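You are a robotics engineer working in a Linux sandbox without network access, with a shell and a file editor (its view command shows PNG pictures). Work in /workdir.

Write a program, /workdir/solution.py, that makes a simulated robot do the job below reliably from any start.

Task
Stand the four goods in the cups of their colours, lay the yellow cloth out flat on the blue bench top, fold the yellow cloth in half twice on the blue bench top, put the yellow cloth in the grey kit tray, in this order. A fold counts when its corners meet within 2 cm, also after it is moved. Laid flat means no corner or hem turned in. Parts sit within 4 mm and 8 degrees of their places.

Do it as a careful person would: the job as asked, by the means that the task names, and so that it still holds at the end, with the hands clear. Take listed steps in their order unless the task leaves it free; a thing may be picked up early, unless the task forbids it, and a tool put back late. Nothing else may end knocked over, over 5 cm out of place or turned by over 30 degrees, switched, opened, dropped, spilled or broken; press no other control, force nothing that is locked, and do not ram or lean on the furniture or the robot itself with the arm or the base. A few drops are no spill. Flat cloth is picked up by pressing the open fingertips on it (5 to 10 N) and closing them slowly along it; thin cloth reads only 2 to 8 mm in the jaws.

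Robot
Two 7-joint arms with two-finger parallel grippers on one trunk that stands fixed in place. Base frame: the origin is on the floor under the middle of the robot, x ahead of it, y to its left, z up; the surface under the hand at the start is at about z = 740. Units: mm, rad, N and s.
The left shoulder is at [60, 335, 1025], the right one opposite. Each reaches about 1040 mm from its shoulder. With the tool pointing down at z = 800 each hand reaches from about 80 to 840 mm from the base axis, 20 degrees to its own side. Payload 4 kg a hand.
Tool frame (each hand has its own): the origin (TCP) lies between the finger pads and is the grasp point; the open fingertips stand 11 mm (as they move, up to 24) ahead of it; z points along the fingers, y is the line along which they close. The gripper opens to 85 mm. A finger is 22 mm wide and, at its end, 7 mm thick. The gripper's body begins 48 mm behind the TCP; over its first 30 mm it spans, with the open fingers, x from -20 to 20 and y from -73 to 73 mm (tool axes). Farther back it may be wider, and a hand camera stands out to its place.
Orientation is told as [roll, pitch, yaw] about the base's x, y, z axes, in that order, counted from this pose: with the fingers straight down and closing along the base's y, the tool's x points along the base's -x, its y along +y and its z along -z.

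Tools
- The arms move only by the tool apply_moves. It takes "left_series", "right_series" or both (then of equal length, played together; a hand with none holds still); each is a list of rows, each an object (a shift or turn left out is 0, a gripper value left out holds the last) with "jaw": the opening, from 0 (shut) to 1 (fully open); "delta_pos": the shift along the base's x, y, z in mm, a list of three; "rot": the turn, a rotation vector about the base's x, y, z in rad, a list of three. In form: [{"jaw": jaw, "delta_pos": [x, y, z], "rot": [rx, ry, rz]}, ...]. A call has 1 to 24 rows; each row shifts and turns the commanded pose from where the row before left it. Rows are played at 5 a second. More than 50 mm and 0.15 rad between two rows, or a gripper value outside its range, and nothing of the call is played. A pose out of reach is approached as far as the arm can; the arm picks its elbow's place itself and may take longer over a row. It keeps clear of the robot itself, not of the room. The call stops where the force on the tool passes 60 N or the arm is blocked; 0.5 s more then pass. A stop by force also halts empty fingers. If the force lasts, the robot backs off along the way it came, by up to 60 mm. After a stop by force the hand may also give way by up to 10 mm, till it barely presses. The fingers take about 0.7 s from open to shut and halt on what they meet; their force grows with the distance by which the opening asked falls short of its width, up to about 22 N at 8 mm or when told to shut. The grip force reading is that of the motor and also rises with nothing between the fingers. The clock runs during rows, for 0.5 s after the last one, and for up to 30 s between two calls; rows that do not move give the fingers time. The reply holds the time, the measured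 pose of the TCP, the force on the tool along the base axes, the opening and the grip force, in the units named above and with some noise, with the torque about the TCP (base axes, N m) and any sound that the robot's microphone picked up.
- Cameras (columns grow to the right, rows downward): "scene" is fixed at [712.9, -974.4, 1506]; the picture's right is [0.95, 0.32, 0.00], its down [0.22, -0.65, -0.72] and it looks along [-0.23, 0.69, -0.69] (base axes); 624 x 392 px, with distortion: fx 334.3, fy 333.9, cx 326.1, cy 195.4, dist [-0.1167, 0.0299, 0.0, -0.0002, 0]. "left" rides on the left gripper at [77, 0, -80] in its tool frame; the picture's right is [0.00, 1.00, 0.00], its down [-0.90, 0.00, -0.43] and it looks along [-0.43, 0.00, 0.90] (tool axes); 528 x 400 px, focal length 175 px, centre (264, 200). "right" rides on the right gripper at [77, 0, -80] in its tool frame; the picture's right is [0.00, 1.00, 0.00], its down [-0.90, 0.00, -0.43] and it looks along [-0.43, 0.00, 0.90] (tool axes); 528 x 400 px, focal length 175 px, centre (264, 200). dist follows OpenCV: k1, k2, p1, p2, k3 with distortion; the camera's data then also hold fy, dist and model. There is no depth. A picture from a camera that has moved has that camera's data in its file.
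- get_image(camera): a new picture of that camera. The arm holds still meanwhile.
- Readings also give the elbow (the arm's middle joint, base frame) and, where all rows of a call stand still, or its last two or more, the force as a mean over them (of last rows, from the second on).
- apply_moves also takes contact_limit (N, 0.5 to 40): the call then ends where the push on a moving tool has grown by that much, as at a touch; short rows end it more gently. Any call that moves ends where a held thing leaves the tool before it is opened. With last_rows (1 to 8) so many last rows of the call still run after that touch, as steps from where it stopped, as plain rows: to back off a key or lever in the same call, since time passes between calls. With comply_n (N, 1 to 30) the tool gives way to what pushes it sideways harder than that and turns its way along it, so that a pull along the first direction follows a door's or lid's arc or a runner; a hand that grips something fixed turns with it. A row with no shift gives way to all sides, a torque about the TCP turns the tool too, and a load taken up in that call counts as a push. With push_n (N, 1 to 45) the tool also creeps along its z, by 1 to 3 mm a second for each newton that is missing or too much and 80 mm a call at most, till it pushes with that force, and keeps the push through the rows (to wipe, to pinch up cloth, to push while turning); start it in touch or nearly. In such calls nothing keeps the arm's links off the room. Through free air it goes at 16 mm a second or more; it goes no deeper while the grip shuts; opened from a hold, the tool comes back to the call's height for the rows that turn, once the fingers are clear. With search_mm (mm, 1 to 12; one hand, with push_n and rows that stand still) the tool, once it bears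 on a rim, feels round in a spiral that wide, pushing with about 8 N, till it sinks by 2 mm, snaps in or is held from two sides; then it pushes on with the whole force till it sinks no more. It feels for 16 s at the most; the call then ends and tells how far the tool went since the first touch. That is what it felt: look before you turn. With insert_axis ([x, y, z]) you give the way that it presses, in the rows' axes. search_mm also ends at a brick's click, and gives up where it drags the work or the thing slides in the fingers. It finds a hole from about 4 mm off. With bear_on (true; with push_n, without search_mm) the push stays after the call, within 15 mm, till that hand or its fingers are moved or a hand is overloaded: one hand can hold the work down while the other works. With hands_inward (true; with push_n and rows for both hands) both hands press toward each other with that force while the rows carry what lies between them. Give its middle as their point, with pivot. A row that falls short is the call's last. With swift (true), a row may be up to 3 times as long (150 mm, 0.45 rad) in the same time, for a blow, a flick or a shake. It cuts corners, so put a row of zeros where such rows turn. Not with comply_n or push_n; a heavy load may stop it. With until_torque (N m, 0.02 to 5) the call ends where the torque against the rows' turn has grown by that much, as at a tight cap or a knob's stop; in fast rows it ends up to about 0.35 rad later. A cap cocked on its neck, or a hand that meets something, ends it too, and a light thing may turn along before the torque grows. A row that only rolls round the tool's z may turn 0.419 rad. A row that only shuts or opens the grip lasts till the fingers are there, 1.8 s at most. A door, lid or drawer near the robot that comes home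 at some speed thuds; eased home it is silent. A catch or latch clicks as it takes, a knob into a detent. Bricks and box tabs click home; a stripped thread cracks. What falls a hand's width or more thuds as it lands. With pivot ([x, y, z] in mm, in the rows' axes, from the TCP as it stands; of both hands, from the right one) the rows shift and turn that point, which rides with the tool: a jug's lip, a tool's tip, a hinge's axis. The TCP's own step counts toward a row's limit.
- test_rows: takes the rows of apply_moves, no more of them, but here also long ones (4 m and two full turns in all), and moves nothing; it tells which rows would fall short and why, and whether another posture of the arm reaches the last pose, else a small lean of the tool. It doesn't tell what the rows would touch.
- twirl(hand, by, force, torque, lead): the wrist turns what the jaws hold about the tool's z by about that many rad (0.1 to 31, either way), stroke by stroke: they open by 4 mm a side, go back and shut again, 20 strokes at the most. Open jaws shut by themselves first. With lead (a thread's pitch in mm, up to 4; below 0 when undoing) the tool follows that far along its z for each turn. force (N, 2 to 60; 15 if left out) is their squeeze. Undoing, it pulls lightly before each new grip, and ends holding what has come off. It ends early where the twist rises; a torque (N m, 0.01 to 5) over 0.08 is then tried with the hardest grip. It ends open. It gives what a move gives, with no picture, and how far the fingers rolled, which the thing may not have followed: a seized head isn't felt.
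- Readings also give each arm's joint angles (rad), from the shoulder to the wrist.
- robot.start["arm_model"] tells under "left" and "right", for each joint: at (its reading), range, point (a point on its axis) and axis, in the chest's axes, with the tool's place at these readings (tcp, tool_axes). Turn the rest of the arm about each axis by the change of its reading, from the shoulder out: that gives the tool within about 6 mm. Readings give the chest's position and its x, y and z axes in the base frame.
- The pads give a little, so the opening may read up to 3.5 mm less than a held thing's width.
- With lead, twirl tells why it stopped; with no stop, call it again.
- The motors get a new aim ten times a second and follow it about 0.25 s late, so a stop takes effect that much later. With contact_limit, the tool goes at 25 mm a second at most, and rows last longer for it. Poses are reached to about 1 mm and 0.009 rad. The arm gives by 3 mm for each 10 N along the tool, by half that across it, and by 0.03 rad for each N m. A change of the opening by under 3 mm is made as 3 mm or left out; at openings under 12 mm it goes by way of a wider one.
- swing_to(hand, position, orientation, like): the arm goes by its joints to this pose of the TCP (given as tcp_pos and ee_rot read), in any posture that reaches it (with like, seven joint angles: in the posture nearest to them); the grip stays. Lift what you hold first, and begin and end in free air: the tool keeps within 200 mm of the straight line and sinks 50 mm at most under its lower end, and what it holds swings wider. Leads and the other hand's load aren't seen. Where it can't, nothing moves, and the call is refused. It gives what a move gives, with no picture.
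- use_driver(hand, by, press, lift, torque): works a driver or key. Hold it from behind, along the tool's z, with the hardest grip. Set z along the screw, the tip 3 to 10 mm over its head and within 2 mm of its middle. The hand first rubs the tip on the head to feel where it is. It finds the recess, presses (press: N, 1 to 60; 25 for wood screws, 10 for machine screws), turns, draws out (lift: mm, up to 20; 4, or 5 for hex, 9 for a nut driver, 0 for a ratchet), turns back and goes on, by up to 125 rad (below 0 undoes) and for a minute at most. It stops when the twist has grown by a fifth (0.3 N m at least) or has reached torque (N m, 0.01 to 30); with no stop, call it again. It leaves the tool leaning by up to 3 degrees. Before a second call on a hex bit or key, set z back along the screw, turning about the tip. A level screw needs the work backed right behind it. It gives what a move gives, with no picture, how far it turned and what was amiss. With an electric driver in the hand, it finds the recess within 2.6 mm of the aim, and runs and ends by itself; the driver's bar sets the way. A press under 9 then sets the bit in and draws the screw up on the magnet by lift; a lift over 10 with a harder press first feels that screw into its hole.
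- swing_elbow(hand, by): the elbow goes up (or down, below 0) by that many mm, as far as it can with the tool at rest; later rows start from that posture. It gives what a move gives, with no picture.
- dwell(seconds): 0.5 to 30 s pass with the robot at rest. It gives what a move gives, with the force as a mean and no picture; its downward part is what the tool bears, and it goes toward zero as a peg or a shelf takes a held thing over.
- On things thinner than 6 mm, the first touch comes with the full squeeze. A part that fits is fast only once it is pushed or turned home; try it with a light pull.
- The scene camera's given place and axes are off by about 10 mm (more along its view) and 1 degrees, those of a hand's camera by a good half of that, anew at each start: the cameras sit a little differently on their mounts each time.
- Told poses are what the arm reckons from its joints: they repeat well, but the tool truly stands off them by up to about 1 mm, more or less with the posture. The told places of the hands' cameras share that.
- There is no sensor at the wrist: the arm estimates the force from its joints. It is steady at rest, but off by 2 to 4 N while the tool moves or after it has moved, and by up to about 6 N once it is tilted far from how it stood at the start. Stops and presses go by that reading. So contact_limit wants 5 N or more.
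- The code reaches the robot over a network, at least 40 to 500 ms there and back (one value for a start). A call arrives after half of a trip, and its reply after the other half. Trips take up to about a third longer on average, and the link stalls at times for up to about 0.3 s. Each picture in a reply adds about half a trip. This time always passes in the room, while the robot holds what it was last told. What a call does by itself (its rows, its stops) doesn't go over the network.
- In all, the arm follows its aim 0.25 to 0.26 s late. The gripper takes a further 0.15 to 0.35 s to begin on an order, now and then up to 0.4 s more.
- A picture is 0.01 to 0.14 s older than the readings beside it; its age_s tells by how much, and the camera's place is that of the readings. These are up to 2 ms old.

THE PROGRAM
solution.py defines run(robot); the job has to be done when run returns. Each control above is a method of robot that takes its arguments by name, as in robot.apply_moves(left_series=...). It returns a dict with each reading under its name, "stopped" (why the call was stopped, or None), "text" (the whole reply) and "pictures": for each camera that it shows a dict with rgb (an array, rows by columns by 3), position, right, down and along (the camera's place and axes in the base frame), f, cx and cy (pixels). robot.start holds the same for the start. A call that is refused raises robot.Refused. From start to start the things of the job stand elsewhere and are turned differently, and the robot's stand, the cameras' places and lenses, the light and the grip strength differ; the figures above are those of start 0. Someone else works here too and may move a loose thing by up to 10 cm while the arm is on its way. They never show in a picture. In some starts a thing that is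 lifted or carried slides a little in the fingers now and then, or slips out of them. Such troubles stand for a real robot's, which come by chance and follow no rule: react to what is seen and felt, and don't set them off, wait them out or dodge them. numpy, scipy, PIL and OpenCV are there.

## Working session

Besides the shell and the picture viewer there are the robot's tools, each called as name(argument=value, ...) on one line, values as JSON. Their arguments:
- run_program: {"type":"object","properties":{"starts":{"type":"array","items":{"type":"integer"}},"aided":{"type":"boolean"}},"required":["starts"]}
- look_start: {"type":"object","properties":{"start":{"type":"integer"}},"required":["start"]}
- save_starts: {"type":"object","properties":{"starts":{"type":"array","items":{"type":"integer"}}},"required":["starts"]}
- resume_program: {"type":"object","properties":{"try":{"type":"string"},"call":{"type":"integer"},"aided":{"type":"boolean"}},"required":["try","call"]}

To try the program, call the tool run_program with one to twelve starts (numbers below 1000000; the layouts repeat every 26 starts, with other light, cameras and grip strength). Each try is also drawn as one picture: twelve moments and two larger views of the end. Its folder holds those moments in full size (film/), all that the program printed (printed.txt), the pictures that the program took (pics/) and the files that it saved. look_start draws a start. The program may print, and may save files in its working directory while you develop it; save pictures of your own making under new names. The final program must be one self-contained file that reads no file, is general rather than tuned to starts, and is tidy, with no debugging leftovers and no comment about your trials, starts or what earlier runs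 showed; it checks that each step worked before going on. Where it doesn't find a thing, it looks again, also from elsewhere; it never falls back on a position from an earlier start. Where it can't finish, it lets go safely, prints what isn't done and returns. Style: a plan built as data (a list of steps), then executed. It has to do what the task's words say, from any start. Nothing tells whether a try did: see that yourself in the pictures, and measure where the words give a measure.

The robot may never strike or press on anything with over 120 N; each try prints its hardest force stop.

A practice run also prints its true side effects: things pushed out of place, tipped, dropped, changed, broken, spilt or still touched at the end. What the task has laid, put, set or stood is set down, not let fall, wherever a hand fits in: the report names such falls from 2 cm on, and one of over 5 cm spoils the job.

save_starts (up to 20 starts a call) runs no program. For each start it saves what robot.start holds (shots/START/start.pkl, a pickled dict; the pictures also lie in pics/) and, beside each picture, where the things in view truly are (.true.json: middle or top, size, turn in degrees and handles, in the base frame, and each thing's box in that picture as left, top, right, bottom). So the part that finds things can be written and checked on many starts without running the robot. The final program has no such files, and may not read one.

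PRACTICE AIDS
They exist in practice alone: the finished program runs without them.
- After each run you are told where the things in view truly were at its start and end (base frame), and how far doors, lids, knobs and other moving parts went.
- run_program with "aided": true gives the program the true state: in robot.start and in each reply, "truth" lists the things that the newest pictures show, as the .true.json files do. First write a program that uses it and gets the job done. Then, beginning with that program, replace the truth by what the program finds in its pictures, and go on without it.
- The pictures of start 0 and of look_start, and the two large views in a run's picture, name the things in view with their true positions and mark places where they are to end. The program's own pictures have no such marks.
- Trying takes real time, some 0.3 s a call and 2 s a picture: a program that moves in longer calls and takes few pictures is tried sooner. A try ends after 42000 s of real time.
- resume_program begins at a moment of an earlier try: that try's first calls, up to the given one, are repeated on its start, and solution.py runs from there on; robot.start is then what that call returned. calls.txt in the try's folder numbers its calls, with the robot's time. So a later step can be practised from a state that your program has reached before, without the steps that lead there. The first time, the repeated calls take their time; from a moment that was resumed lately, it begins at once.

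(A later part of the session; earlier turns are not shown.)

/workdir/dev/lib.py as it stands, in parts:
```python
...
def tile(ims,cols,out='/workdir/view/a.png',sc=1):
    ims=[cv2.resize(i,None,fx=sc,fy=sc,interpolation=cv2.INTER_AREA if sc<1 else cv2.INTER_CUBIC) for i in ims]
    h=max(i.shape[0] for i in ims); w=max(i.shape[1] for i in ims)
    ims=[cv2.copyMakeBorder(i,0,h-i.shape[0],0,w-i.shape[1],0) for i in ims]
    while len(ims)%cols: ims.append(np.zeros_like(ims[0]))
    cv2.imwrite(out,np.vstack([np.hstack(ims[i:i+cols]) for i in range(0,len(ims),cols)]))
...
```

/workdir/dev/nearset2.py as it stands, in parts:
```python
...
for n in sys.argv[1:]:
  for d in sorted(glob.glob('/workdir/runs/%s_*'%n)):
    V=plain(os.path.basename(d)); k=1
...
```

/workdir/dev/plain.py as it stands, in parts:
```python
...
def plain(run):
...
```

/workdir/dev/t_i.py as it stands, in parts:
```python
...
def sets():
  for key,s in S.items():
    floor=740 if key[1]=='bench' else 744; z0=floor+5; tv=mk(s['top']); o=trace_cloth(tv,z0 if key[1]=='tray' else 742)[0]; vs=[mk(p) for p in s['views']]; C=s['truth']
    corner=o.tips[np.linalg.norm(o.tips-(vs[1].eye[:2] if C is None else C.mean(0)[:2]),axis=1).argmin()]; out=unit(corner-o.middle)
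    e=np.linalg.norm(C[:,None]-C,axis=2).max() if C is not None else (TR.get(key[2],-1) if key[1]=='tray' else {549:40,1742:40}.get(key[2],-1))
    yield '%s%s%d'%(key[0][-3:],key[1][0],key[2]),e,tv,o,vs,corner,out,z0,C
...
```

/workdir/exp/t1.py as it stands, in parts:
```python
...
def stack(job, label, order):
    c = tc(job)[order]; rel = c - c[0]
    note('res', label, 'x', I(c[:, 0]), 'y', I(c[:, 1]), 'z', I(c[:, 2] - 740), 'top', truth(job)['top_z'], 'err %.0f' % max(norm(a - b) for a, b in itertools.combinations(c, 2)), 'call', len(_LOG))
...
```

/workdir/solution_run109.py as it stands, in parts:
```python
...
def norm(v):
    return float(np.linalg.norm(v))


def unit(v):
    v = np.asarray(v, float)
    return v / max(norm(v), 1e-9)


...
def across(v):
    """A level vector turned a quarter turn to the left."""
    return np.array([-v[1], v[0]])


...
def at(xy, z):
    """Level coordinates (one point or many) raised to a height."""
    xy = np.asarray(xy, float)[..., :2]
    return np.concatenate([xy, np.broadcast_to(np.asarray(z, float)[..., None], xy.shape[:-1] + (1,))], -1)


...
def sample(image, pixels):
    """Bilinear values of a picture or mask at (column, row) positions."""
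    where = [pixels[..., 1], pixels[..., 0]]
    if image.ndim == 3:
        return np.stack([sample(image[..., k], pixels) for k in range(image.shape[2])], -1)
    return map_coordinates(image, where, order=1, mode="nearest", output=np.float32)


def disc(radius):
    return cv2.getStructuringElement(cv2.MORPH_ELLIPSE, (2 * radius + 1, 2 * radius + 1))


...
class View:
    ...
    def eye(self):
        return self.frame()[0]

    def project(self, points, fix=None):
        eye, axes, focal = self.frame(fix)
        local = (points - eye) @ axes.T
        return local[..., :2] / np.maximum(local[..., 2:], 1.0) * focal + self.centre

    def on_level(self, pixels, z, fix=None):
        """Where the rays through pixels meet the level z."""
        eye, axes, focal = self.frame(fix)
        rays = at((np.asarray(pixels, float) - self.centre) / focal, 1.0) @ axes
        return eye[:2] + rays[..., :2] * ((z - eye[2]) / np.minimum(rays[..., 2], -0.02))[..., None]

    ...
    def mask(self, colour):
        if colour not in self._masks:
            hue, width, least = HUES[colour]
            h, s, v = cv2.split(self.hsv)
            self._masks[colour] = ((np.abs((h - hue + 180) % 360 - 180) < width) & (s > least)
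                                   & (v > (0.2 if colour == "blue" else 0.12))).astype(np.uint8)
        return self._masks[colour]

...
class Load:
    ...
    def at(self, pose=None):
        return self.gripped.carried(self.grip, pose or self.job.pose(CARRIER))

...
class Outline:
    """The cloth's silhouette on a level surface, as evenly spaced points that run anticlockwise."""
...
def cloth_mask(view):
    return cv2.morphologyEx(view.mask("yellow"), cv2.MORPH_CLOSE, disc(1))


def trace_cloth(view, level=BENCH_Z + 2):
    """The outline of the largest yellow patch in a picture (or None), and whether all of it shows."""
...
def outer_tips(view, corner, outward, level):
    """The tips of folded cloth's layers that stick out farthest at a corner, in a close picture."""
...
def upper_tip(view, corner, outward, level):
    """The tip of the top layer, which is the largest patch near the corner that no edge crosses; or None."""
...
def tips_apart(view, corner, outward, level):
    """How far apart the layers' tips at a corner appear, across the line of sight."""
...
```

```bash
cd /workdir && cat > dev/t_k.py <<'EOF'
import sys; sys.path.insert(0,'/workdir/dev'); from t_i import *
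def step(view,corner,outward,level):
    # strongest brightening inward along the diagonal, beyond the tips
    shade = cv2.GaussianBlur(np.log(view.rgb[..., :2].sum(2) + 0.02), (0, 0), 1.2); m=cv2.erode(view.mask('yellow'),disc(2))
    tips=outer_tips(view,corner,outward,level); t=tips[1] if tips else corner
    a,b=view.project(at([t,t-60*outward],level)); u=unit(b-a); k=norm(at(t,level)-view.eye)/view.told_focal
    s=np.arange(20,45,k/2)/k; best=[]
    for w in np.linspace(-6,6,5)/k:
        p=a+s[:,None]*u+w*across(u); d=(sample(shade,p+2*u)-sample(shade,p-2*u))*(sample(m,p)>0.5); best.append(d.max())
    return np.median(best)
def alltips(view,corner,outward,level,R):
    borders = cv2.findContours(cloth_mask(view), cv2.RETR_EXTERNAL, cv2.CHAIN_APPROX_NONE)[0]
    border = Outline(max(borders, key=cv2.contourArea)[:, 0].astype(float))
    angles = border.angles(6.0)
    tips = view.on_level(border.points[(angles == minimum_filter1d(angles, 5, mode="wrap")) & (angles < 2.35)], level)
    upper = upper_tip(view, corner, outward, level)
    if upper is None: return np.inf
    rays = at([upper] + list(tips[np.linalg.norm(tips - corner, axis=1) < R]), level) - view.eye
    rays *= norm(rays.mean(0)) / np.linalg.norm(rays, axis=1, keepdims=True)
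    return float(np.linalg.norm(rays[:, None] - rays, axis=2).max())
rows=[]
for n,e,tv,o,vs,corner,out,z0,C in sets():
    g=np.median([tips_apart(v,corner,out,z0) for v in vs]); h=[np.median([alltips(v,corner,out,z0,R) for v in vs]) for R in (28,33,38,45)]
    st=np.median([step(v,corner,out,z0) for v in vs]); rows.append((st,n,e,g))
    if np.abs(np.array(h)-g).max()>1: print('%-9s e%3.0f g%3.0f'%(n,e,g),np.round(h))
print('; '.join('%.2f %s e%.0f g%.0f'%r for r in sorted(rows)[::-1][:25]))
EOF
python3 dev/t_k.py; cat src/74_spread.py
```

```text
174b301   e 15 g 12 [13. 13. 15. 15.]
176b303   e 17 g 10 [10. 27. 27. 27.]
176t345   e 45 g 11 [13. 13. 13. 13.]
185t362   e 16 g 15 [15. 15. 34. 34.]
197t606   e 42 g 13 [14. 16. 16. 16.]
202t1792  e 50 g  1 [19. 19. 19. 19.]
0.58 179b338 e15 g15; 0.58 202t1792 e50 g1; 0.53 202b1742 e40 g7; 0.46 184b526 e25 g18; 0.46 203t482 e19 g17; 0.45 201t588 e-1 g25; 0.39 186t551 e18 g15; 0.38 182t334 e23 g21; 0.36 194t424 e15 g15; 0.35 195b490 e-1 g20; 0.35 186t322 e17 g16; 0.34 197b549 e40 g1; 0.34 202t1180 e-1 g32; 0.33 201t917 e13 g14; 0.33 202t469 e-1 g18; 0.32 198b302 e-1 g0; 0.31 190t422 e17 g17; 0.30 187t301 e21 g19; 0.29 188t356 e16 g16; 0.25 192t451 e14 g14; 0.25 182t536 e13 g13; 0.23 185t362 e16 g15; 0.23 193b438 e-1 g16; 0.22 136t428 e14 g15; 0.22 135t509 e19 g19
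# ---------------------------------------------------------------- spreading the cloth

# One lift and lay: by a "tip" alone, by the two ends of the "length", or by the corners of an "edge";
# a "turn" is a lift by two opposite sides after which the cloth is laid the other side up.
Lift = namedtuple("Lift", "kind hold lay")


def tip_grip(outline, index, opening=48.0):
    """A grip that closes across a tip of the outline."""
    tip = outline.points[index]
    flanks = outline.points[(index + np.r_[-22:-8, 9:23]) % len(outline.points)]
    inward = unit(flanks.mean(0) - tip)
    return Grip(tip + 26 * inward, heading(inward), opening)


def flank_grip(outline, index, partner, opening):
    """A grip on the edge beside a tip, on the side that lies farther from the line to the partner tip."""
    points = outline.points
    flanks = [points[(index + way * np.array([26, 36, 46])) % len(points)][::way] for way in (1, -1)]
    axis = unit(points[partner] - points[index])
    before, place, after = max(flanks, key=lambda flank: abs(cross(axis, flank[1] - points[index])))
    inward = across(unit(after - before))
    return Grip(place + 12 * inward, heading(inward), opening)


def corner_grip(outline, index, partner, opening):
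    """A grip at a corner that closes along the edge toward the partner corner, with the inner finger at rest."""
    if outline.angles(50.0)[index] < 1.2:
        return tip_grip(outline, index)
    corner = outline.points[index]
    edge = unit(outline.points[partner] - corner)
    inward = across(edge) * np.sign(cross(edge, outline.middle - corner))
    xy = corner + edge * (opening / 2 + 5) + 11 * inward
    for _ in range(20):
        inner, outer = (outline.depth(xy + side * opening / 2 * edge) for side in (1, -1))
        if inner < 8:
            xy = xy + 1.5 * inward
        elif outer < 4:
            xy = xy + 1.5 * edge
    return Grip(xy, heading(inward), opening, opening / 2 * edge)


def edge_pairs(outline, last):
    """Pairs of corners, as (cost, first, second), ordered by how much they look like the ends of one of the
    cloth's own edges. What trailed in the last lay hung lowest, so it is a true corner."""
    points, angles = outline.points, outline.angles(30.0)
    ahead = points @ last.lay.direction if last else np.zeros(len(points))
    ahead = (ahead - ahead.min()) / (200 if outline.spread > 0.92 else 15)
    pairs = []
    for first, second in itertools.permutations(outline.corners, 2):
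        chord = points[second] - points[first]
        offsets = cross(outline.between(first, second) - points[first], unit(chord))
        if 210 < norm(chord) < 345 and offsets.max() < 70:
            cost = max(CLOTH - 5 - norm(chord), 3 * (norm(chord) - CLOTH - 8), 0) / 25
            cost += offsets.max() / 12 - offsets.min() / 25 + ahead[[first, second]].min()
            bluntness = np.maximum(np.abs(angles[[first, second]] - np.pi / 2) - 0.2, 0).sum()
            pairs.append((cost + bluntness * (2 if outline.spread > 0.6 else 1), first, second))
    return sorted(pairs)


def has_side_hem(outline, line):
    """Whether nearly flat cloth is narrower along a line than across it. Such a hem stays turned in while the cloth
    hangs from that line, so the cloth is laid askew, for the hands to reach one of its long edges next."""
    sides = np.roll(outline.sides, -outline.side_toward(across(line)))
    return outline.spread > 0.88 and sides[::2].mean() < sides[1::2].mean() - 15


def lift_by_two(job, kind, grips):
    """The lift by two grips, laid sideways on, or None if the arms cannot make it."""
    def lays_for(hold):
        body = cross(along(hold.heading), job.cloth.middle - hold.middle)
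        signs = [np.sign(body) * (1 if kind == "turn" else -1)] if abs(body) > 40 else [1, -1]
        length = 230.0 if kind == "turn" else 295 * min(1.0, 295 / hold.span)
        width, angles, drags = max(hold.span, CLOTH), [0, 0.3, -0.3], []
        if kind == "edge" and has_side_hem(job.cloth, along(hold.heading)):
            angles = [0.75, -0.75, 0.5, -0.5]
        elif kind == "edge" and job.cloth.spread > 0.8 and -1 in signs:
            drags = plan_drags(job, width, 305.0, (60, 35))
        headings = np.pi / 2 + np.array(angles)
        return drags + plan_landings(job, headings, hold.span, width, length, [460, 400, 340], signs)

    hold, lay, comfort = best_hold(job, grips, lays_for)
    debug("comfort", comfort)
    return Lift(kind, hold, lay) if comfort > 0 and hold.span > 165 else None


def side_grips(outline, k, share, inset, opening):
    """Grips that close along side k, at a share of its length, and along the opposite side, straight across."""
    return [Grip(point + inset * inward, heading(inward), opening)
            for point, inward in (outline.side_point(k, share), outline.side_point((k + 2) % 4, 1 - share))]


def lift_to_turn(job, way, opening):
    """The lift that turns the cloth over. It leaves a wide flap with the corner that lies in this direction on top."""
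    k = job.cloth.corner_toward(way)
    options = sorted([(k, 0.22), ((k - 1) % 4, 0.78)], key=lambda side: abs(job.cloth.side_point(*side)[1][0]))
    lifts = (lift_by_two(job, "turn", side_grips(job.cloth, *side, 12.0, opening)) for side in options)
    return next(filter(None, lifts), None)


def lift_by_edge(job, last, limit, opening):
    outline = job.cloth
    for cost, first, second in edge_pairs(outline, last)[:4]:
        debug("pair", cost, outline.points[first].round(), outline.points[second].round())
        grips = [corner_grip(outline, first, second, opening), corner_grip(outline, second, first, opening)]
        lift = cost < limit and lift_by_two(job, "edge", grips)
        if lift:
            lift.hold.slack = np.clip(CLOTH - 8 - norm(outline.points[first] - outline.points[second]), 0, 14)
            return lift
    return None


def lift_by_length(job, last, opening):
    """One grip is taken beside the blunter end, so that the two free corners do not come to lie on each other."""
    outline, points = job.cloth, job.cloth.points
    distances = np.linalg.norm(points[:, None] - points, axis=2)
    ends = np.unravel_index(distances.argmax(), distances.shape)
    if distances.max() < 290:
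        return None
    if last.kind == "tip":
        sharp, blunt = sorted(ends, key=lambda end: -points[end] @ last.lay.direction)
    else:
        sharp, blunt = sorted(ends, key=lambda end: outline.angles(60.0)[end])
    second = flank_grip(outline, blunt, sharp, opening) if distances.max() > 350 else tip_grip(outline, blunt)
    return lift_by_two(job, "length", [tip_grip(outline, sharp), second])


def lift_by_tip(job, last, opening, skip):
    """The lift by the tip that trailed last, else by another one, else by a place within the outline,
    leaving out so many that have failed. Folded cloth is first taken by the corner of its top layer alone."""
    outline = job.cloth
    merits = np.linalg.norm(outline.points - outline.middle, axis=1) - 12 * outline.angles(24.0)
    if last:
        merits -= outline.points @ last.lay.direction
    tips = sorted({*outline.corners, merits.argmax()}, key=lambda index: -merits[index])
    grips = [tip_grip(outline, index, opening) for index in tips[:4]]
    grips += [Grip((point + outline.middle) / 2, job.tray.yaw + twist, opening)
              for point in [outline.middle, *outline.points[tips[:4]]] for twist in (0, np.pi / 2)]
    if job.loose_corner is not None and outline.spread < 0.33:
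        inward = unit(outline.middle - job.loose_corner)
        grips[:0] = [Grip(job.loose_corner + inset * inward, heading(inward), opening - 12) for inset in (45, 70, 95)]
    lays = plan_landings(job, [0.0, -0.5], 0.0, 220, 410.0, [490, 450, 410], [1])
    holds = (best_hold(job, [grip], lambda _: lays) for grip in grips if outline.depth(grip.xy) > 0)
    lifts = list(itertools.islice((Lift("tip", hold, lay) for hold, lay, comfort in holds if comfort > -5), skip + 1))
    if not lifts:
        raise Trouble("the cloth lies out of reach")
    return lifts[skip % len(lifts)]


def next_lift(job, history, misses, blunt):
    """Choose how to lift the cloth next. Hung from one tip, it shows a true corner; hung by its length, a second
    one next to it; hung by these two, it opens. A narrow grip takes the top layer alone but may miss."""
    spread, last, kinds = job.cloth.spread, (history or [None])[-1], [lift.kind for lift in history]
    opening = (44.0 if spread > 0.85 else 40.0 if spread > 0.56 else 36.0) + 5 * min(misses, 4)
    lift = blunt and lift_to_turn(job, blunt[0], opening)
    patience = 9 if spread > 0.8 else 6
    if spread > 0.56 and kinds[-patience:] != ["edge"] * patience or kinds[-1:] == ["length"]:
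        lift = lift or lift_by_edge(job, last, 9.0, opening)
    elif kinds[-1:] != ["edge"]:
        lift = lift_by_edge(job, last, 1.2, opening)
    # Where the first rounds have not opened the cloth, it is hung from two tips in turn.
    second_tip = kinds.count("tip") > 2 and kinds[-1] == "tip" != kinds[-2]
    if not lift and kinds[-1:] != ["length"] and "tip" in kinds[-3:] and not second_tip:
        lift = lift_by_length(job, last, opening)
    return lift or lift_by_tip(job, last, (40.0 if kinds.count("tip") > 1 else 48.0) + 6 * min(misses, 5), misses // 2)


def spread_cloth(job):
    """Lift and lay the cloth, each time by better corners, and smooth it until it lies flat and ready to fold."""
    history, misses = [], 0
    for _ in range(40):
        try:
            look_at_cloth(job)
            last = history[-1] if history else None
            turns, blunt = [lift.kind for lift in history].count("turn"), None
            if not last or last.kind != "turn":
                blunt = smooth_cloth(job, last.lay.direction if last else along(0.0), UPRIGHT + max(turns - 1, 0))
            if blunt == [] and plan_first_fold(job):
                return
            lift = next_lift(job, history, misses, blunt)
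            debug_hold(lift.hold, lift.lay, lift.kind)
            if not pinch(job, lift.hold):
                misses += 1
                continue
            hang_and_lay(job, lift.hold, lift.lay)
            open_hands(job, {hand: SIDE[hand] * norm(grip.draw) * along(lift.lay.heading)
                             for hand, grip in lift.hold.grips.items()}, 56.0)
            history, misses, job.loose_corner = history + [lift], 0, None
            job.cloth_place = lift.lay.end - (205 if lift.kind == "tip" else 140) * lift.lay.direction
        except Trouble as trouble:
            note(f"The cloth needs another try: {trouble}.")
            free_hands(job)
            history, misses = [], misses + 1
            if misses > 7:
                break
    raise Trouble("the cloth does not lie flat")
```

```bash
cd /workdir && cat > dev/t_seq.py <<'EOF'
import sys; sys.path.insert(0,'/workdir/dev'); from plain import *
V=plain(sys.argv[1]); ims=[]; a,b=int(sys.argv[2]),int(sys.argv[3]); Z=int(sys.argv[4]) if sys.argv[4:] else 190
for v in V:
    if a<=v.i<=b and v.eye[2]>1000:
        o=trace_cloth(v)[0]
        if o is None: continue
        g=np.linspace(280,-280,Z); G=np.stack(np.meshgrid(g,g,indexing='ij'),-1)+o.middle
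        im=cv2.remap(bgr(v),v.project(at(G,742)).astype('float32'),None,cv2.INTER_LINEAR); cv2.putText(im,'%d %.2f'%(v.i,o.spread),(3,12),0,0.42,(255,255,255),1); ims.append(im)
tile(ims,1900//Z)
EOF
python3 dev/t_seq.py 109_start202 474 1070
```

```text
(no output)
```

View /workdir/view/a.png

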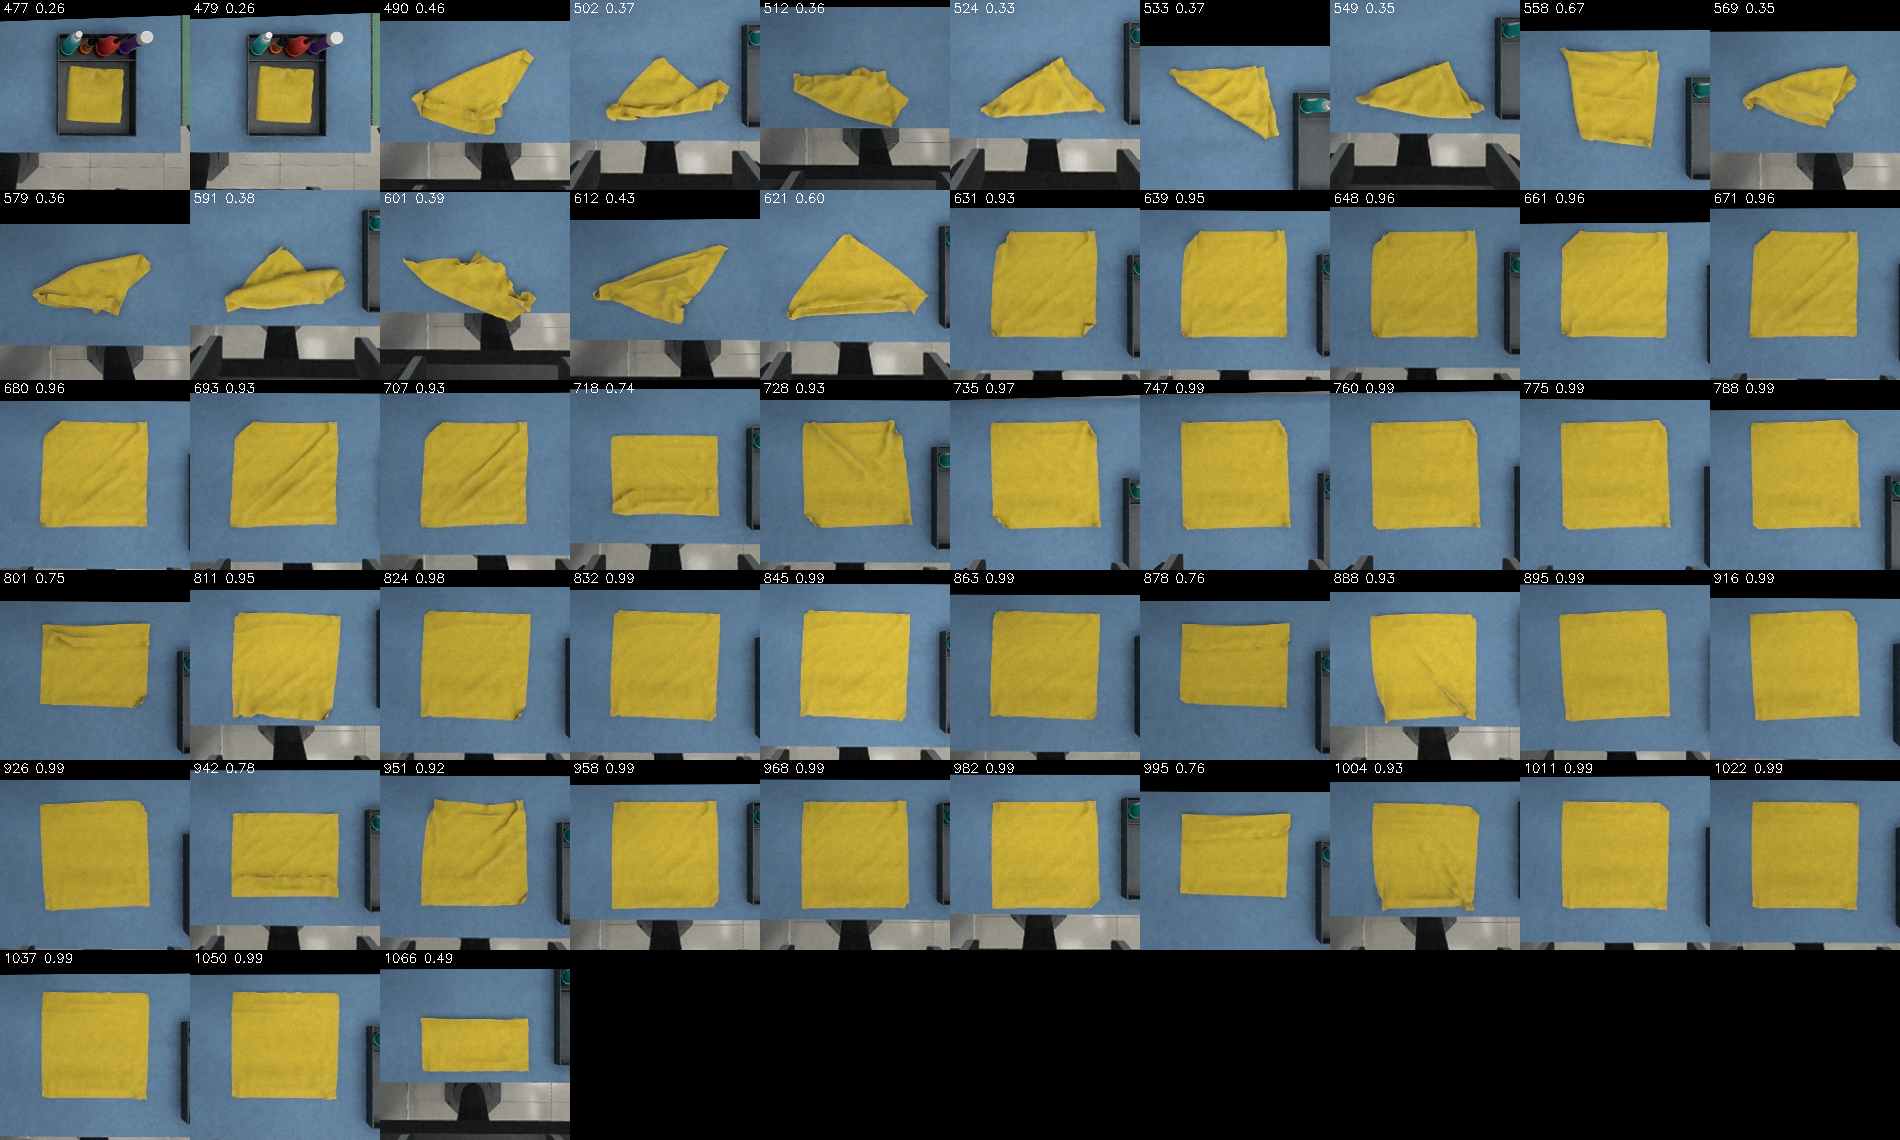

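```bash
cd /workdir && cat > dev/t_flat.py <<'EOF'
import sys; sys.path.insert(0,'/workdir/dev'); from plain import *
ims=[]; Z=310
def top(v,o,t):
    g=np.linspace(200,-200,Z); G=np.stack(np.meshgrid(g,g,indexing='ij'),-1)+o.middle
    im=cv2.remap(bgr(v),v.project(at(G,742)).astype('float32'),None,cv2.INTER_CUBIC); s=np.sort(np.linalg.norm(np.roll(o.tips,-1,0)-o.tips,axis=1))
    cv2.putText(im,'%s #%d %.2f %s'%(t,v.i,o.spread,' '.join('%.0f'%x for x in s)),(3,12),0,0.42,(255,255,255),1); return im
for d in sorted(glob.glob('/workdir/runs/%s_*'%sys.argv[1])):
    V=[(v,trace_cloth(v)[0]) for v in plain(os.path.basename(d)) if v.eye[2]>1000 and v.i>100]; V=[x for x in V if x[1]]
    ks=[k for k in range(len(V)-1) if V[k][1].spread>0.9 and 0.42<V[k+1][1].spread<0.58]
    if ks: ims+=[top(*V[ks[-1]],d[-3:]),top(*V[ks[-1]+1],d[-3:])]
tile(ims,6)
EOF
python3 dev/t_flat.py 109
```

```text
(no output)
```

View /workdir/view/a.png

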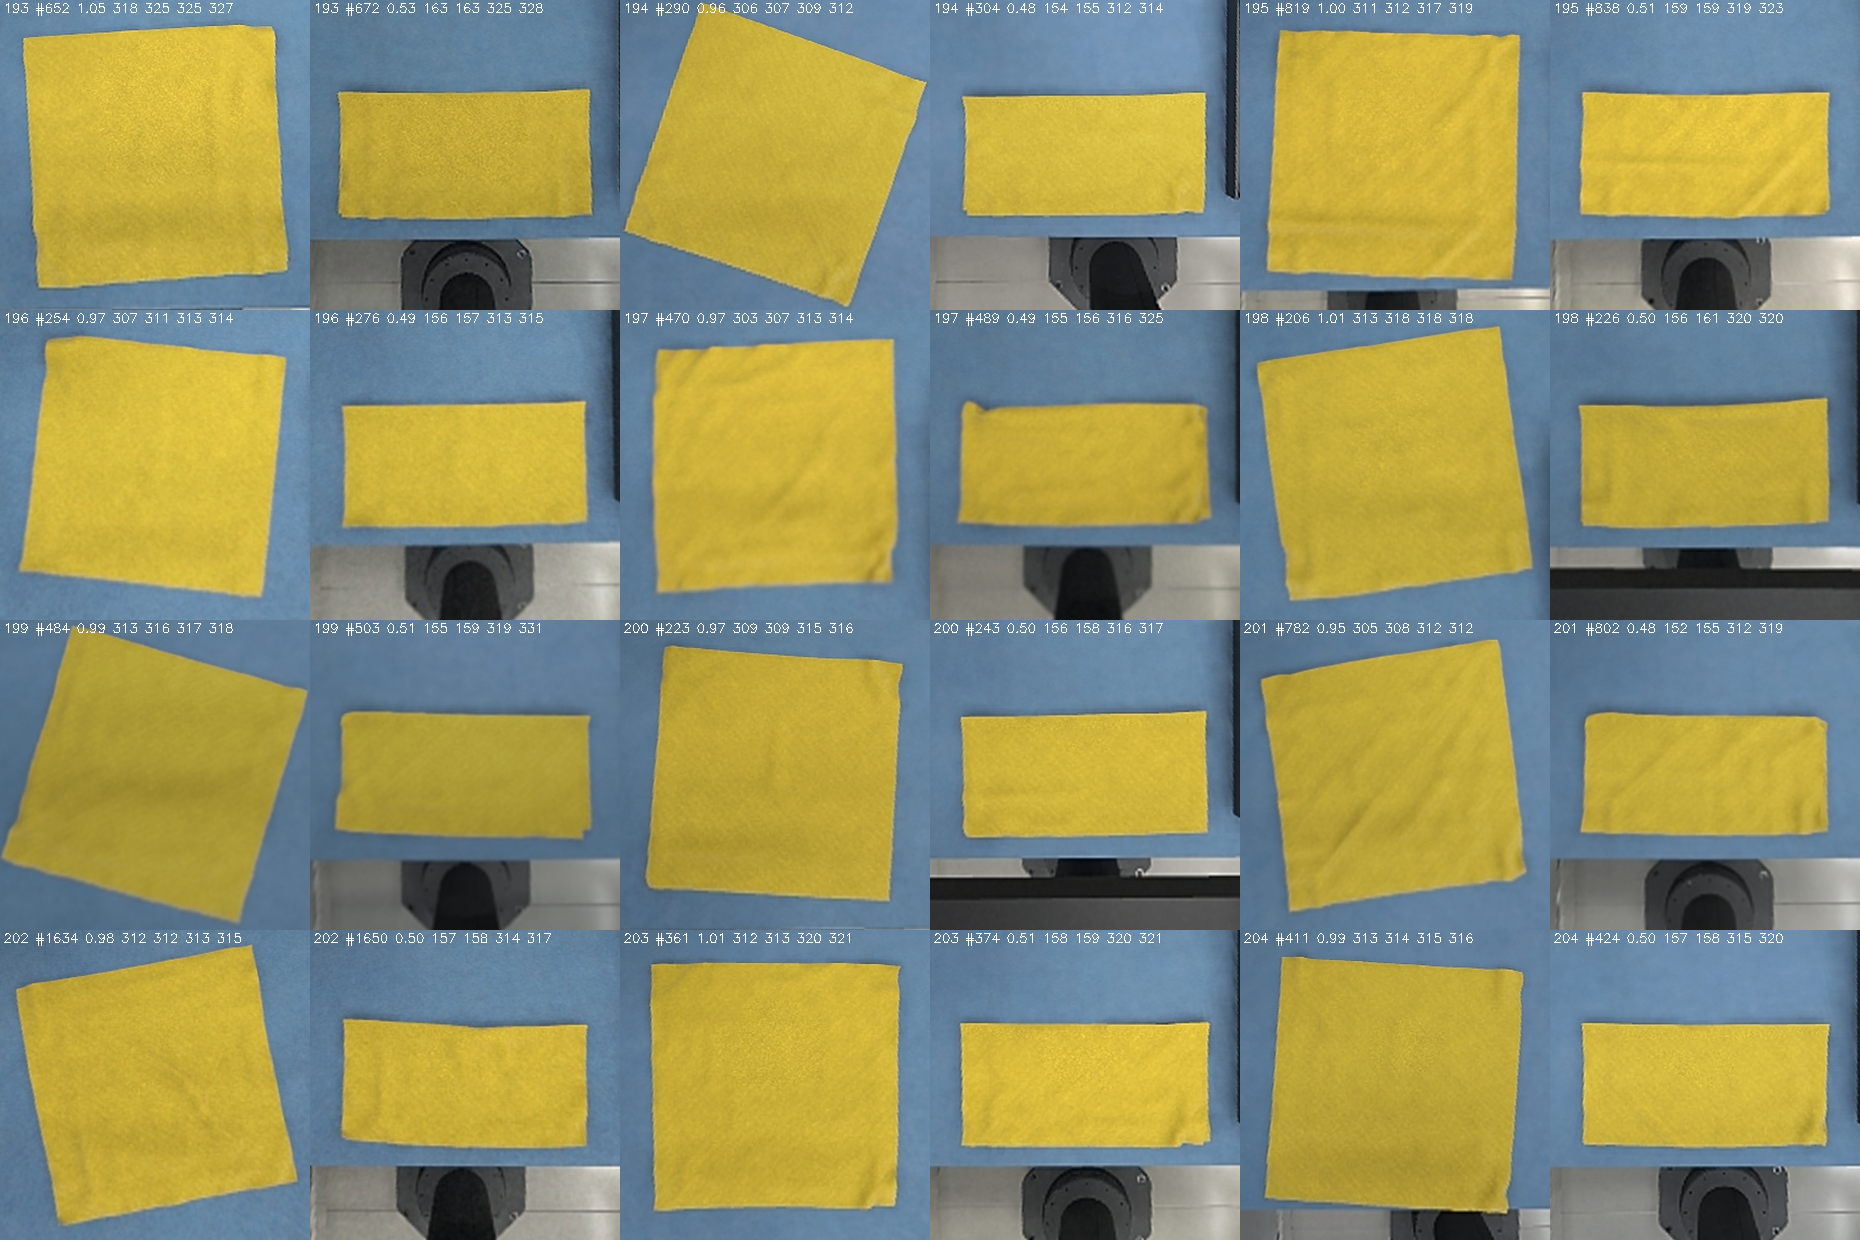

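```bash
cd /workdir && cat src/73_smooth.py; grep -n "def cloth_room" -A12 src/*.py | cut -d- -f3-
```

```text
# ---------------------------------------------------------------- smoothing the cloth with the fingertips

# By how much a corner falls short of a right angle's tip, at most, if it lies flat, and if only its tip stands up.
SHARP, UPRIGHT = 5.0, 7.0


def stroke_poses(hand, way, yaw):
    """Poses of one orientation with the shut fingertips just above the places along a way."""
    rot = max((reaching(hand, at(xy, BENCH_Z), yaw) for xy in way), key=slant).rot
    return [Pose(at(xy, BENCH_Z + 5) - rot[:, 2] * fingertip(0.0), rot, 0.0) for xy in way]


def stroke_options(job, hand, way):
    """The hand's poses along a way at its three best yaws, as (comfort, poses)."""
    options = []
    for twist in np.arange(8) * np.pi / 4:
        poses = stroke_poses(hand, way, heading(way[-1] - way[0]) + twist)
        comfort = min(30.0, 3 * clearance(job, poses), *(ease(hand, pose.pos, pose.rot) for pose in poses))
        options.append((comfort - 6 * abs(np.cos(twist)) - 25 * slant(poses[0]) - 100 * (comfort < 0), poses))
    return sorted(options, key=lambda option: -option[0])[:3]


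def plan_strokes(job, ways):
    """Share two ways out to the hands and turn each hand as suits it best. Returns the comfort and the poses."""
    options = []
    for order in itertools.permutations(ways):
        choices = [stroke_options(job, hand, way) for hand, way in zip(HANDS, order)]
        for (first, left), (second, right) in itertools.product(*choices):
            pairs = [dict(zip(HANDS, poses)) for poses in zip(left, right)]
            gap = min(map(arm_gap, pairs + [hovering(pairs[0]), hovering(pairs[-1])]))
            options.append((first + second + min(gap, 20) - 100 * (gap < 0), {"left": left, "right": right}))
    return max(options, key=lambda option: option[0])


def start_stroke(job, way, push):
    """Touch the cloth at the start of a way with the shut fingertips of the hand that suits it best. Returns that hand
    and its poses along the way at the height of the touch."""
    comfort, hand, poses = max(((comfort - 20 * arm_cost, hand, poses) for arm_cost, hand in enumerate(HANDS)
                                for comfort, poses in stroke_options(job, hand, way)), key=lambda option: option[0])
    if comfort < -50:
        return None, []
    debug_stroke({hand: poses}, push)
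    approach(job, {hand: poses[0]})
    job.go({hand: Pose(), "rows": 3}, push_n=push)
    return hand, [pose._replace(pos=pose.pos + job.arms.pos(hand) - poses[0].pos) for pose in poses]


def end_stroke(job, poses):
    job.go({**{hand: Pose(job.arms.pos(hand) + 40 * UP) for hand in poses}, "step": 20}, hovering(poses))
    look_at_cloth(job)


def tug(job, k):
    """Press a fingertip on the very tip of the cloth's corner k and draw it outward, which opens a pleat behind it."""
    outline = job.cloth
    outward = unit(outline.frame[k] - outline.middle)
    tip = outline.points[np.argmax(outline.points @ outward)]
    hand, poses = start_stroke(job, [tip - 2 * outward, outline.frame[k] + 14 * outward], 4.0)
    if hand:
        job.go({hand: poses[1], "step": 8}, push_n=4.0)
        end_stroke(job, {hand: poses[1]})


def brush(job, k):
    """Sweep a fingertip outward just above the cloth's corner k, which turns a flap on top of it out,
    and press that flat."""
    corner, gap = job.cloth.frame[k], job.cloth.corner_gaps[k]
    way = [corner + depth * unit(job.cloth.middle - corner) for depth in (2 * gap + 28, 12, 2)]
    hand, poses = start_stroke(job, way, 3.0)
    if hand:
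        start, end, tip = (Pose(pose.pos + 3 * UP) for pose in poses)
        job.go({hand: start}, {hand: end, "step": 8})
        job.go({hand: tip, "rows": 4}, push_n=5.0)
        end_stroke(job, {hand: poses[2]})


def plan_unhook(job, hinge, outward, opening):
    """The hand that best pinches a flap at its hinge, and its poses: open, shut, and along an arc over the cloth."""
    def comfort(option):
        hand, poses = option
        room = clearance(job, poses + [Pose(poses[1].pos + at(20 * outward, 0.0), poses[1].rot, 20.0)])
        return (min(30.0, 3 * room, roll_room(hand, poses), *(ease(hand, pose.pos, pose.rot) for pose in poses))
                - 60 * slant(poses[0]) - 10 * (hand == "right"))

    def poses_for(hand, yaw):
        rot = max((reaching(hand, tip, yaw, level=True) for tip in tips), key=slant).rot
        return [Pose(tip - rot[:, 2] * fingertip(jaw), rot, jaw) for tip, jaw in zip(tips, [opening] + [0.0] * 7)]

    tips = [at(hinge - (opening / 2 - 1) * outward, BENCH_Z + 5)]
    tips += [at(hinge - 55 * (1 - np.cos(angle)) * outward, BENCH_Z + 5 + 48 * np.sin(angle))
             for angle in np.linspace(0, 3.0, 7)]
    yaws = heading(outward) + np.array([np.pi / 2, -np.pi / 2])
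    option = max(((hand, poses_for(hand, yaw)) for hand in HANDS for yaw in yaws), key=comfort)
    return option if comfort(option) > -45 else (None, [])


def unhook(job, k):
    """Take the crease out of a small flap on top of the cloth's corner k by bending it the other way: sweep the flap up
    between the fingers, peel the corner back by it, press it down there and lay it out again."""
    outward = unit(job.cloth.frame[k] - job.cloth.middle)
    hinge = job.cloth.frame[k] + ((job.cloth.points - job.cloth.frame[k]) @ outward).max() * outward
    hand, poses = plan_unhook(job, hinge, outward, norm(job.cloth.frame[k] - hinge) + 16)
    if not hand:
        return
    debug_stroke({hand: poses})
    approach(job, {hand: poses[0]}, {hand: poses[-1]})
    job.go({hand: Pose(), "rows": 5}, push_n=push_reading(job, [hand], 3.0))
    offset = (job.arms.pos(hand)[2] + 2.5 - poses[0].pos[2]) * UP
    start, shut, *arc = (pose._replace(pos=pose.pos + offset) for pose in poses)
    job.go(*({hand: Pose(start.pos + share * (shut.pos - start.pos), None, (1 - share) * start.jaw)}
             for share in np.linspace(0, 1, 5)), {"rows": 4})
    debug_look(job, hand, "hook1")
    job.go(*({hand: pose, "step": 15} for pose in arc))
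    job.go({hand: Pose(), "rows": 6}, push_n=push_reading(job, [hand], 6.0))
    job.go(*({hand: pose, "step": 15} for pose in arc[::-1] + [Pose(shut.pos + at(6 * outward, 3.0))]))
    open_hands(job, {hand: 14 * outward}, 20.0)
    look_at_cloth(job)


def corner_spot(outline, k, depth):
    """The place nearest to the frame's corner k that lies this deep inside the outline."""
    corner = outline.frame[k % 4]
    grid = corner + np.stack(np.meshgrid(*[np.arange(-120.0, 121, 3)] * 2), -1).reshape(-1, 2)
    for xy in grid[np.argsort(np.linalg.norm(grid - corner, axis=1))]:
        if outline.depth(xy) >= depth:
            return xy
    return outline.middle


def plan_tow(job, outline, k):
    """Poses for both hands that draw the cloth away by the corners of side k, or None if there is no room for it."""
    first, second = (corner_spot(outline, k + j, 15.0) for j in (0, 1))
    edge = unit(second - first)
    outward = -across(edge)
    wider = np.clip((CLOTH - 35 - norm(second - first)) / 2, 0, 10) * edge
    for distance in (90.0, 65.0, 40.0):
        if cloth_room(job, outline.frame[[k, (k + 1) % 4]] + distance * outward).min() > -12:
            ways = [[xy, xy + distance / 2 * outward + side * wider, xy + distance * outward + side * wider]
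                    for xy, side in ((first, -1), (second, 1))]
            comfort, poses = plan_strokes(job, ways)
            if comfort > -50:
                return poses
    return None


def tow(job, k):
    """Press the shut fingertips on the corners of side k and draw the cloth along, which straightens what trails."""
    arms, poses = job.arms, plan_tow(job, job.cloth, k)
    if not poses:
        return
    debug_stroke(poses)
    approach(job, {hand: path[0] for hand, path in poses.items()})
    job.go({**{hand: Pose() for hand in HANDS}, "rows": 3}, push_n=4.5)
    shifts = {hand: arms.pos(hand) - path[0].pos for hand, path in poses.items()}
    legs = [{hand: Pose(path[k].pos + shifts[hand]) for hand, path in poses.items()} for k in (1, 2)]
    job.go(*({**leg, "step": 12} for leg in legs), push_n=4.5)
    job.cloth_place = job.cloth.middle + (poses["left"][-1].pos - poses["left"][0].pos)[:2]
    end_stroke(job, {hand: path[-1] for hand, path in poses.items()})


def is_square(outline):
    """Whether the outline is the cloth's whole square, with no hem turned in."""
    debug("square?", outline.spread, outline.sides, outline.corner_gaps, outline.raggedness)
    return (outline.spread > 0.97 and outline.sides.min() > CLOTH - 11
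            and outline.raggedness < 5 + 0.7 * outline.corner_gaps.max())


def shortfall(job, k):
    """By how much the cloth's corner k is blunt; unless it plainly is, look at it closely."""
    if job.cloth.corner_gaps[k] > 14:
        return job.cloth.corner_gaps[k]
    xy = np.minimum(job.cloth.frame[k], [job.bench.far - 100, job.bench.left - 170])
    job.shift(with_parked({"left": overhead(xy, 240)}))
    gap = bluntness(job.look("left"), job.cloth, k)
    debug_corner(job, k, gap)
    return gap


def open_corner(job, way):
    """Work on the corner that lies in a direction until it is sharp, repeating a remedy only while things improve.
    Returns by how much it stays blunt."""
    before = {}
    while True:
        k = job.cloth.corner_toward(way)
        gap = shortfall(job, k)
        tip = np.argmax(job.cloth.points @ (job.cloth.frame[k] - job.cloth.middle))
        pointed = minimum_filter1d(job.cloth.angles(10.0), 5, mode="wrap")[tip] < 2.25
        suits = {tug: pointed and unhook not in before, brush: gap > 14, unhook: 6.5 < gap < 24}
        remedy = next((each for each in suits if suits[each] and gap < before.get(each, np.inf) - 2), None)
        if not remedy or not SHARP < gap < 36:
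            return gap
        before[remedy] = gap
        remedy(job, k)


def smooth_cloth(job, direction, tolerance):
    """Tow the cloth against the direction of its lay, to the sides and forward while that may help, and open its
    corners. Returns the directions of the corners that stay turned in, or None if it needs another lay anyway."""
    for _ in range(2):
        for way, least in zip((-direction, across(direction), -across(direction), direction), (0.72, 0.85, 0.88, 0.9)):
            if is_square(job.cloth) or job.cloth.spread < least:
                break
            k = job.cloth.side_toward(way)
            if job.cloth.corner_gaps[[k, (k + 1) % 4]].max() < 26:
                tow(job, k)
        if job.cloth.spread < 0.91 or job.cloth.corner_gaps.max() > 36:
            return None
        blunt = [way for way in job.cloth.frame - job.cloth.middle if open_corner(job, way) > tolerance]
        if blunt or is_square(job.cloth):
            return blunt
    return None
src/72_cloth_hands.py:84:def cloth_room(job, points):
    """How far points lie inside the part of the bench where the hands can work on the cloth."""
    cups = np.array([job.tray.cup(colour) for colour in CUPS])
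    to_cups = np.linalg.norm(points[..., None, :] - cups, axis=-1).min(-1)
    to_edges = (job.bench.margins(points) - [20, 60, 12, 130]).min(-1)
    return np.min([to_edges, job.tray.distance(points) - 40, to_cups - 95], 0)


def clearance(job, poses):
    """How far the hands in these poses stay from the tray, the goods and the walls, less a margin."""
    points = job.obstacles()
    return min(min(hand_gap(pose, points[np.linalg.norm(points - pose.pos, axis=1) < 220]), job.wall_gap(pose) - 10) - 8
               for pose in poses)
```

```bash
cd /workdir && python3 dev/t_seq.py 109_start201 100 805
```

```text
(no output)
```

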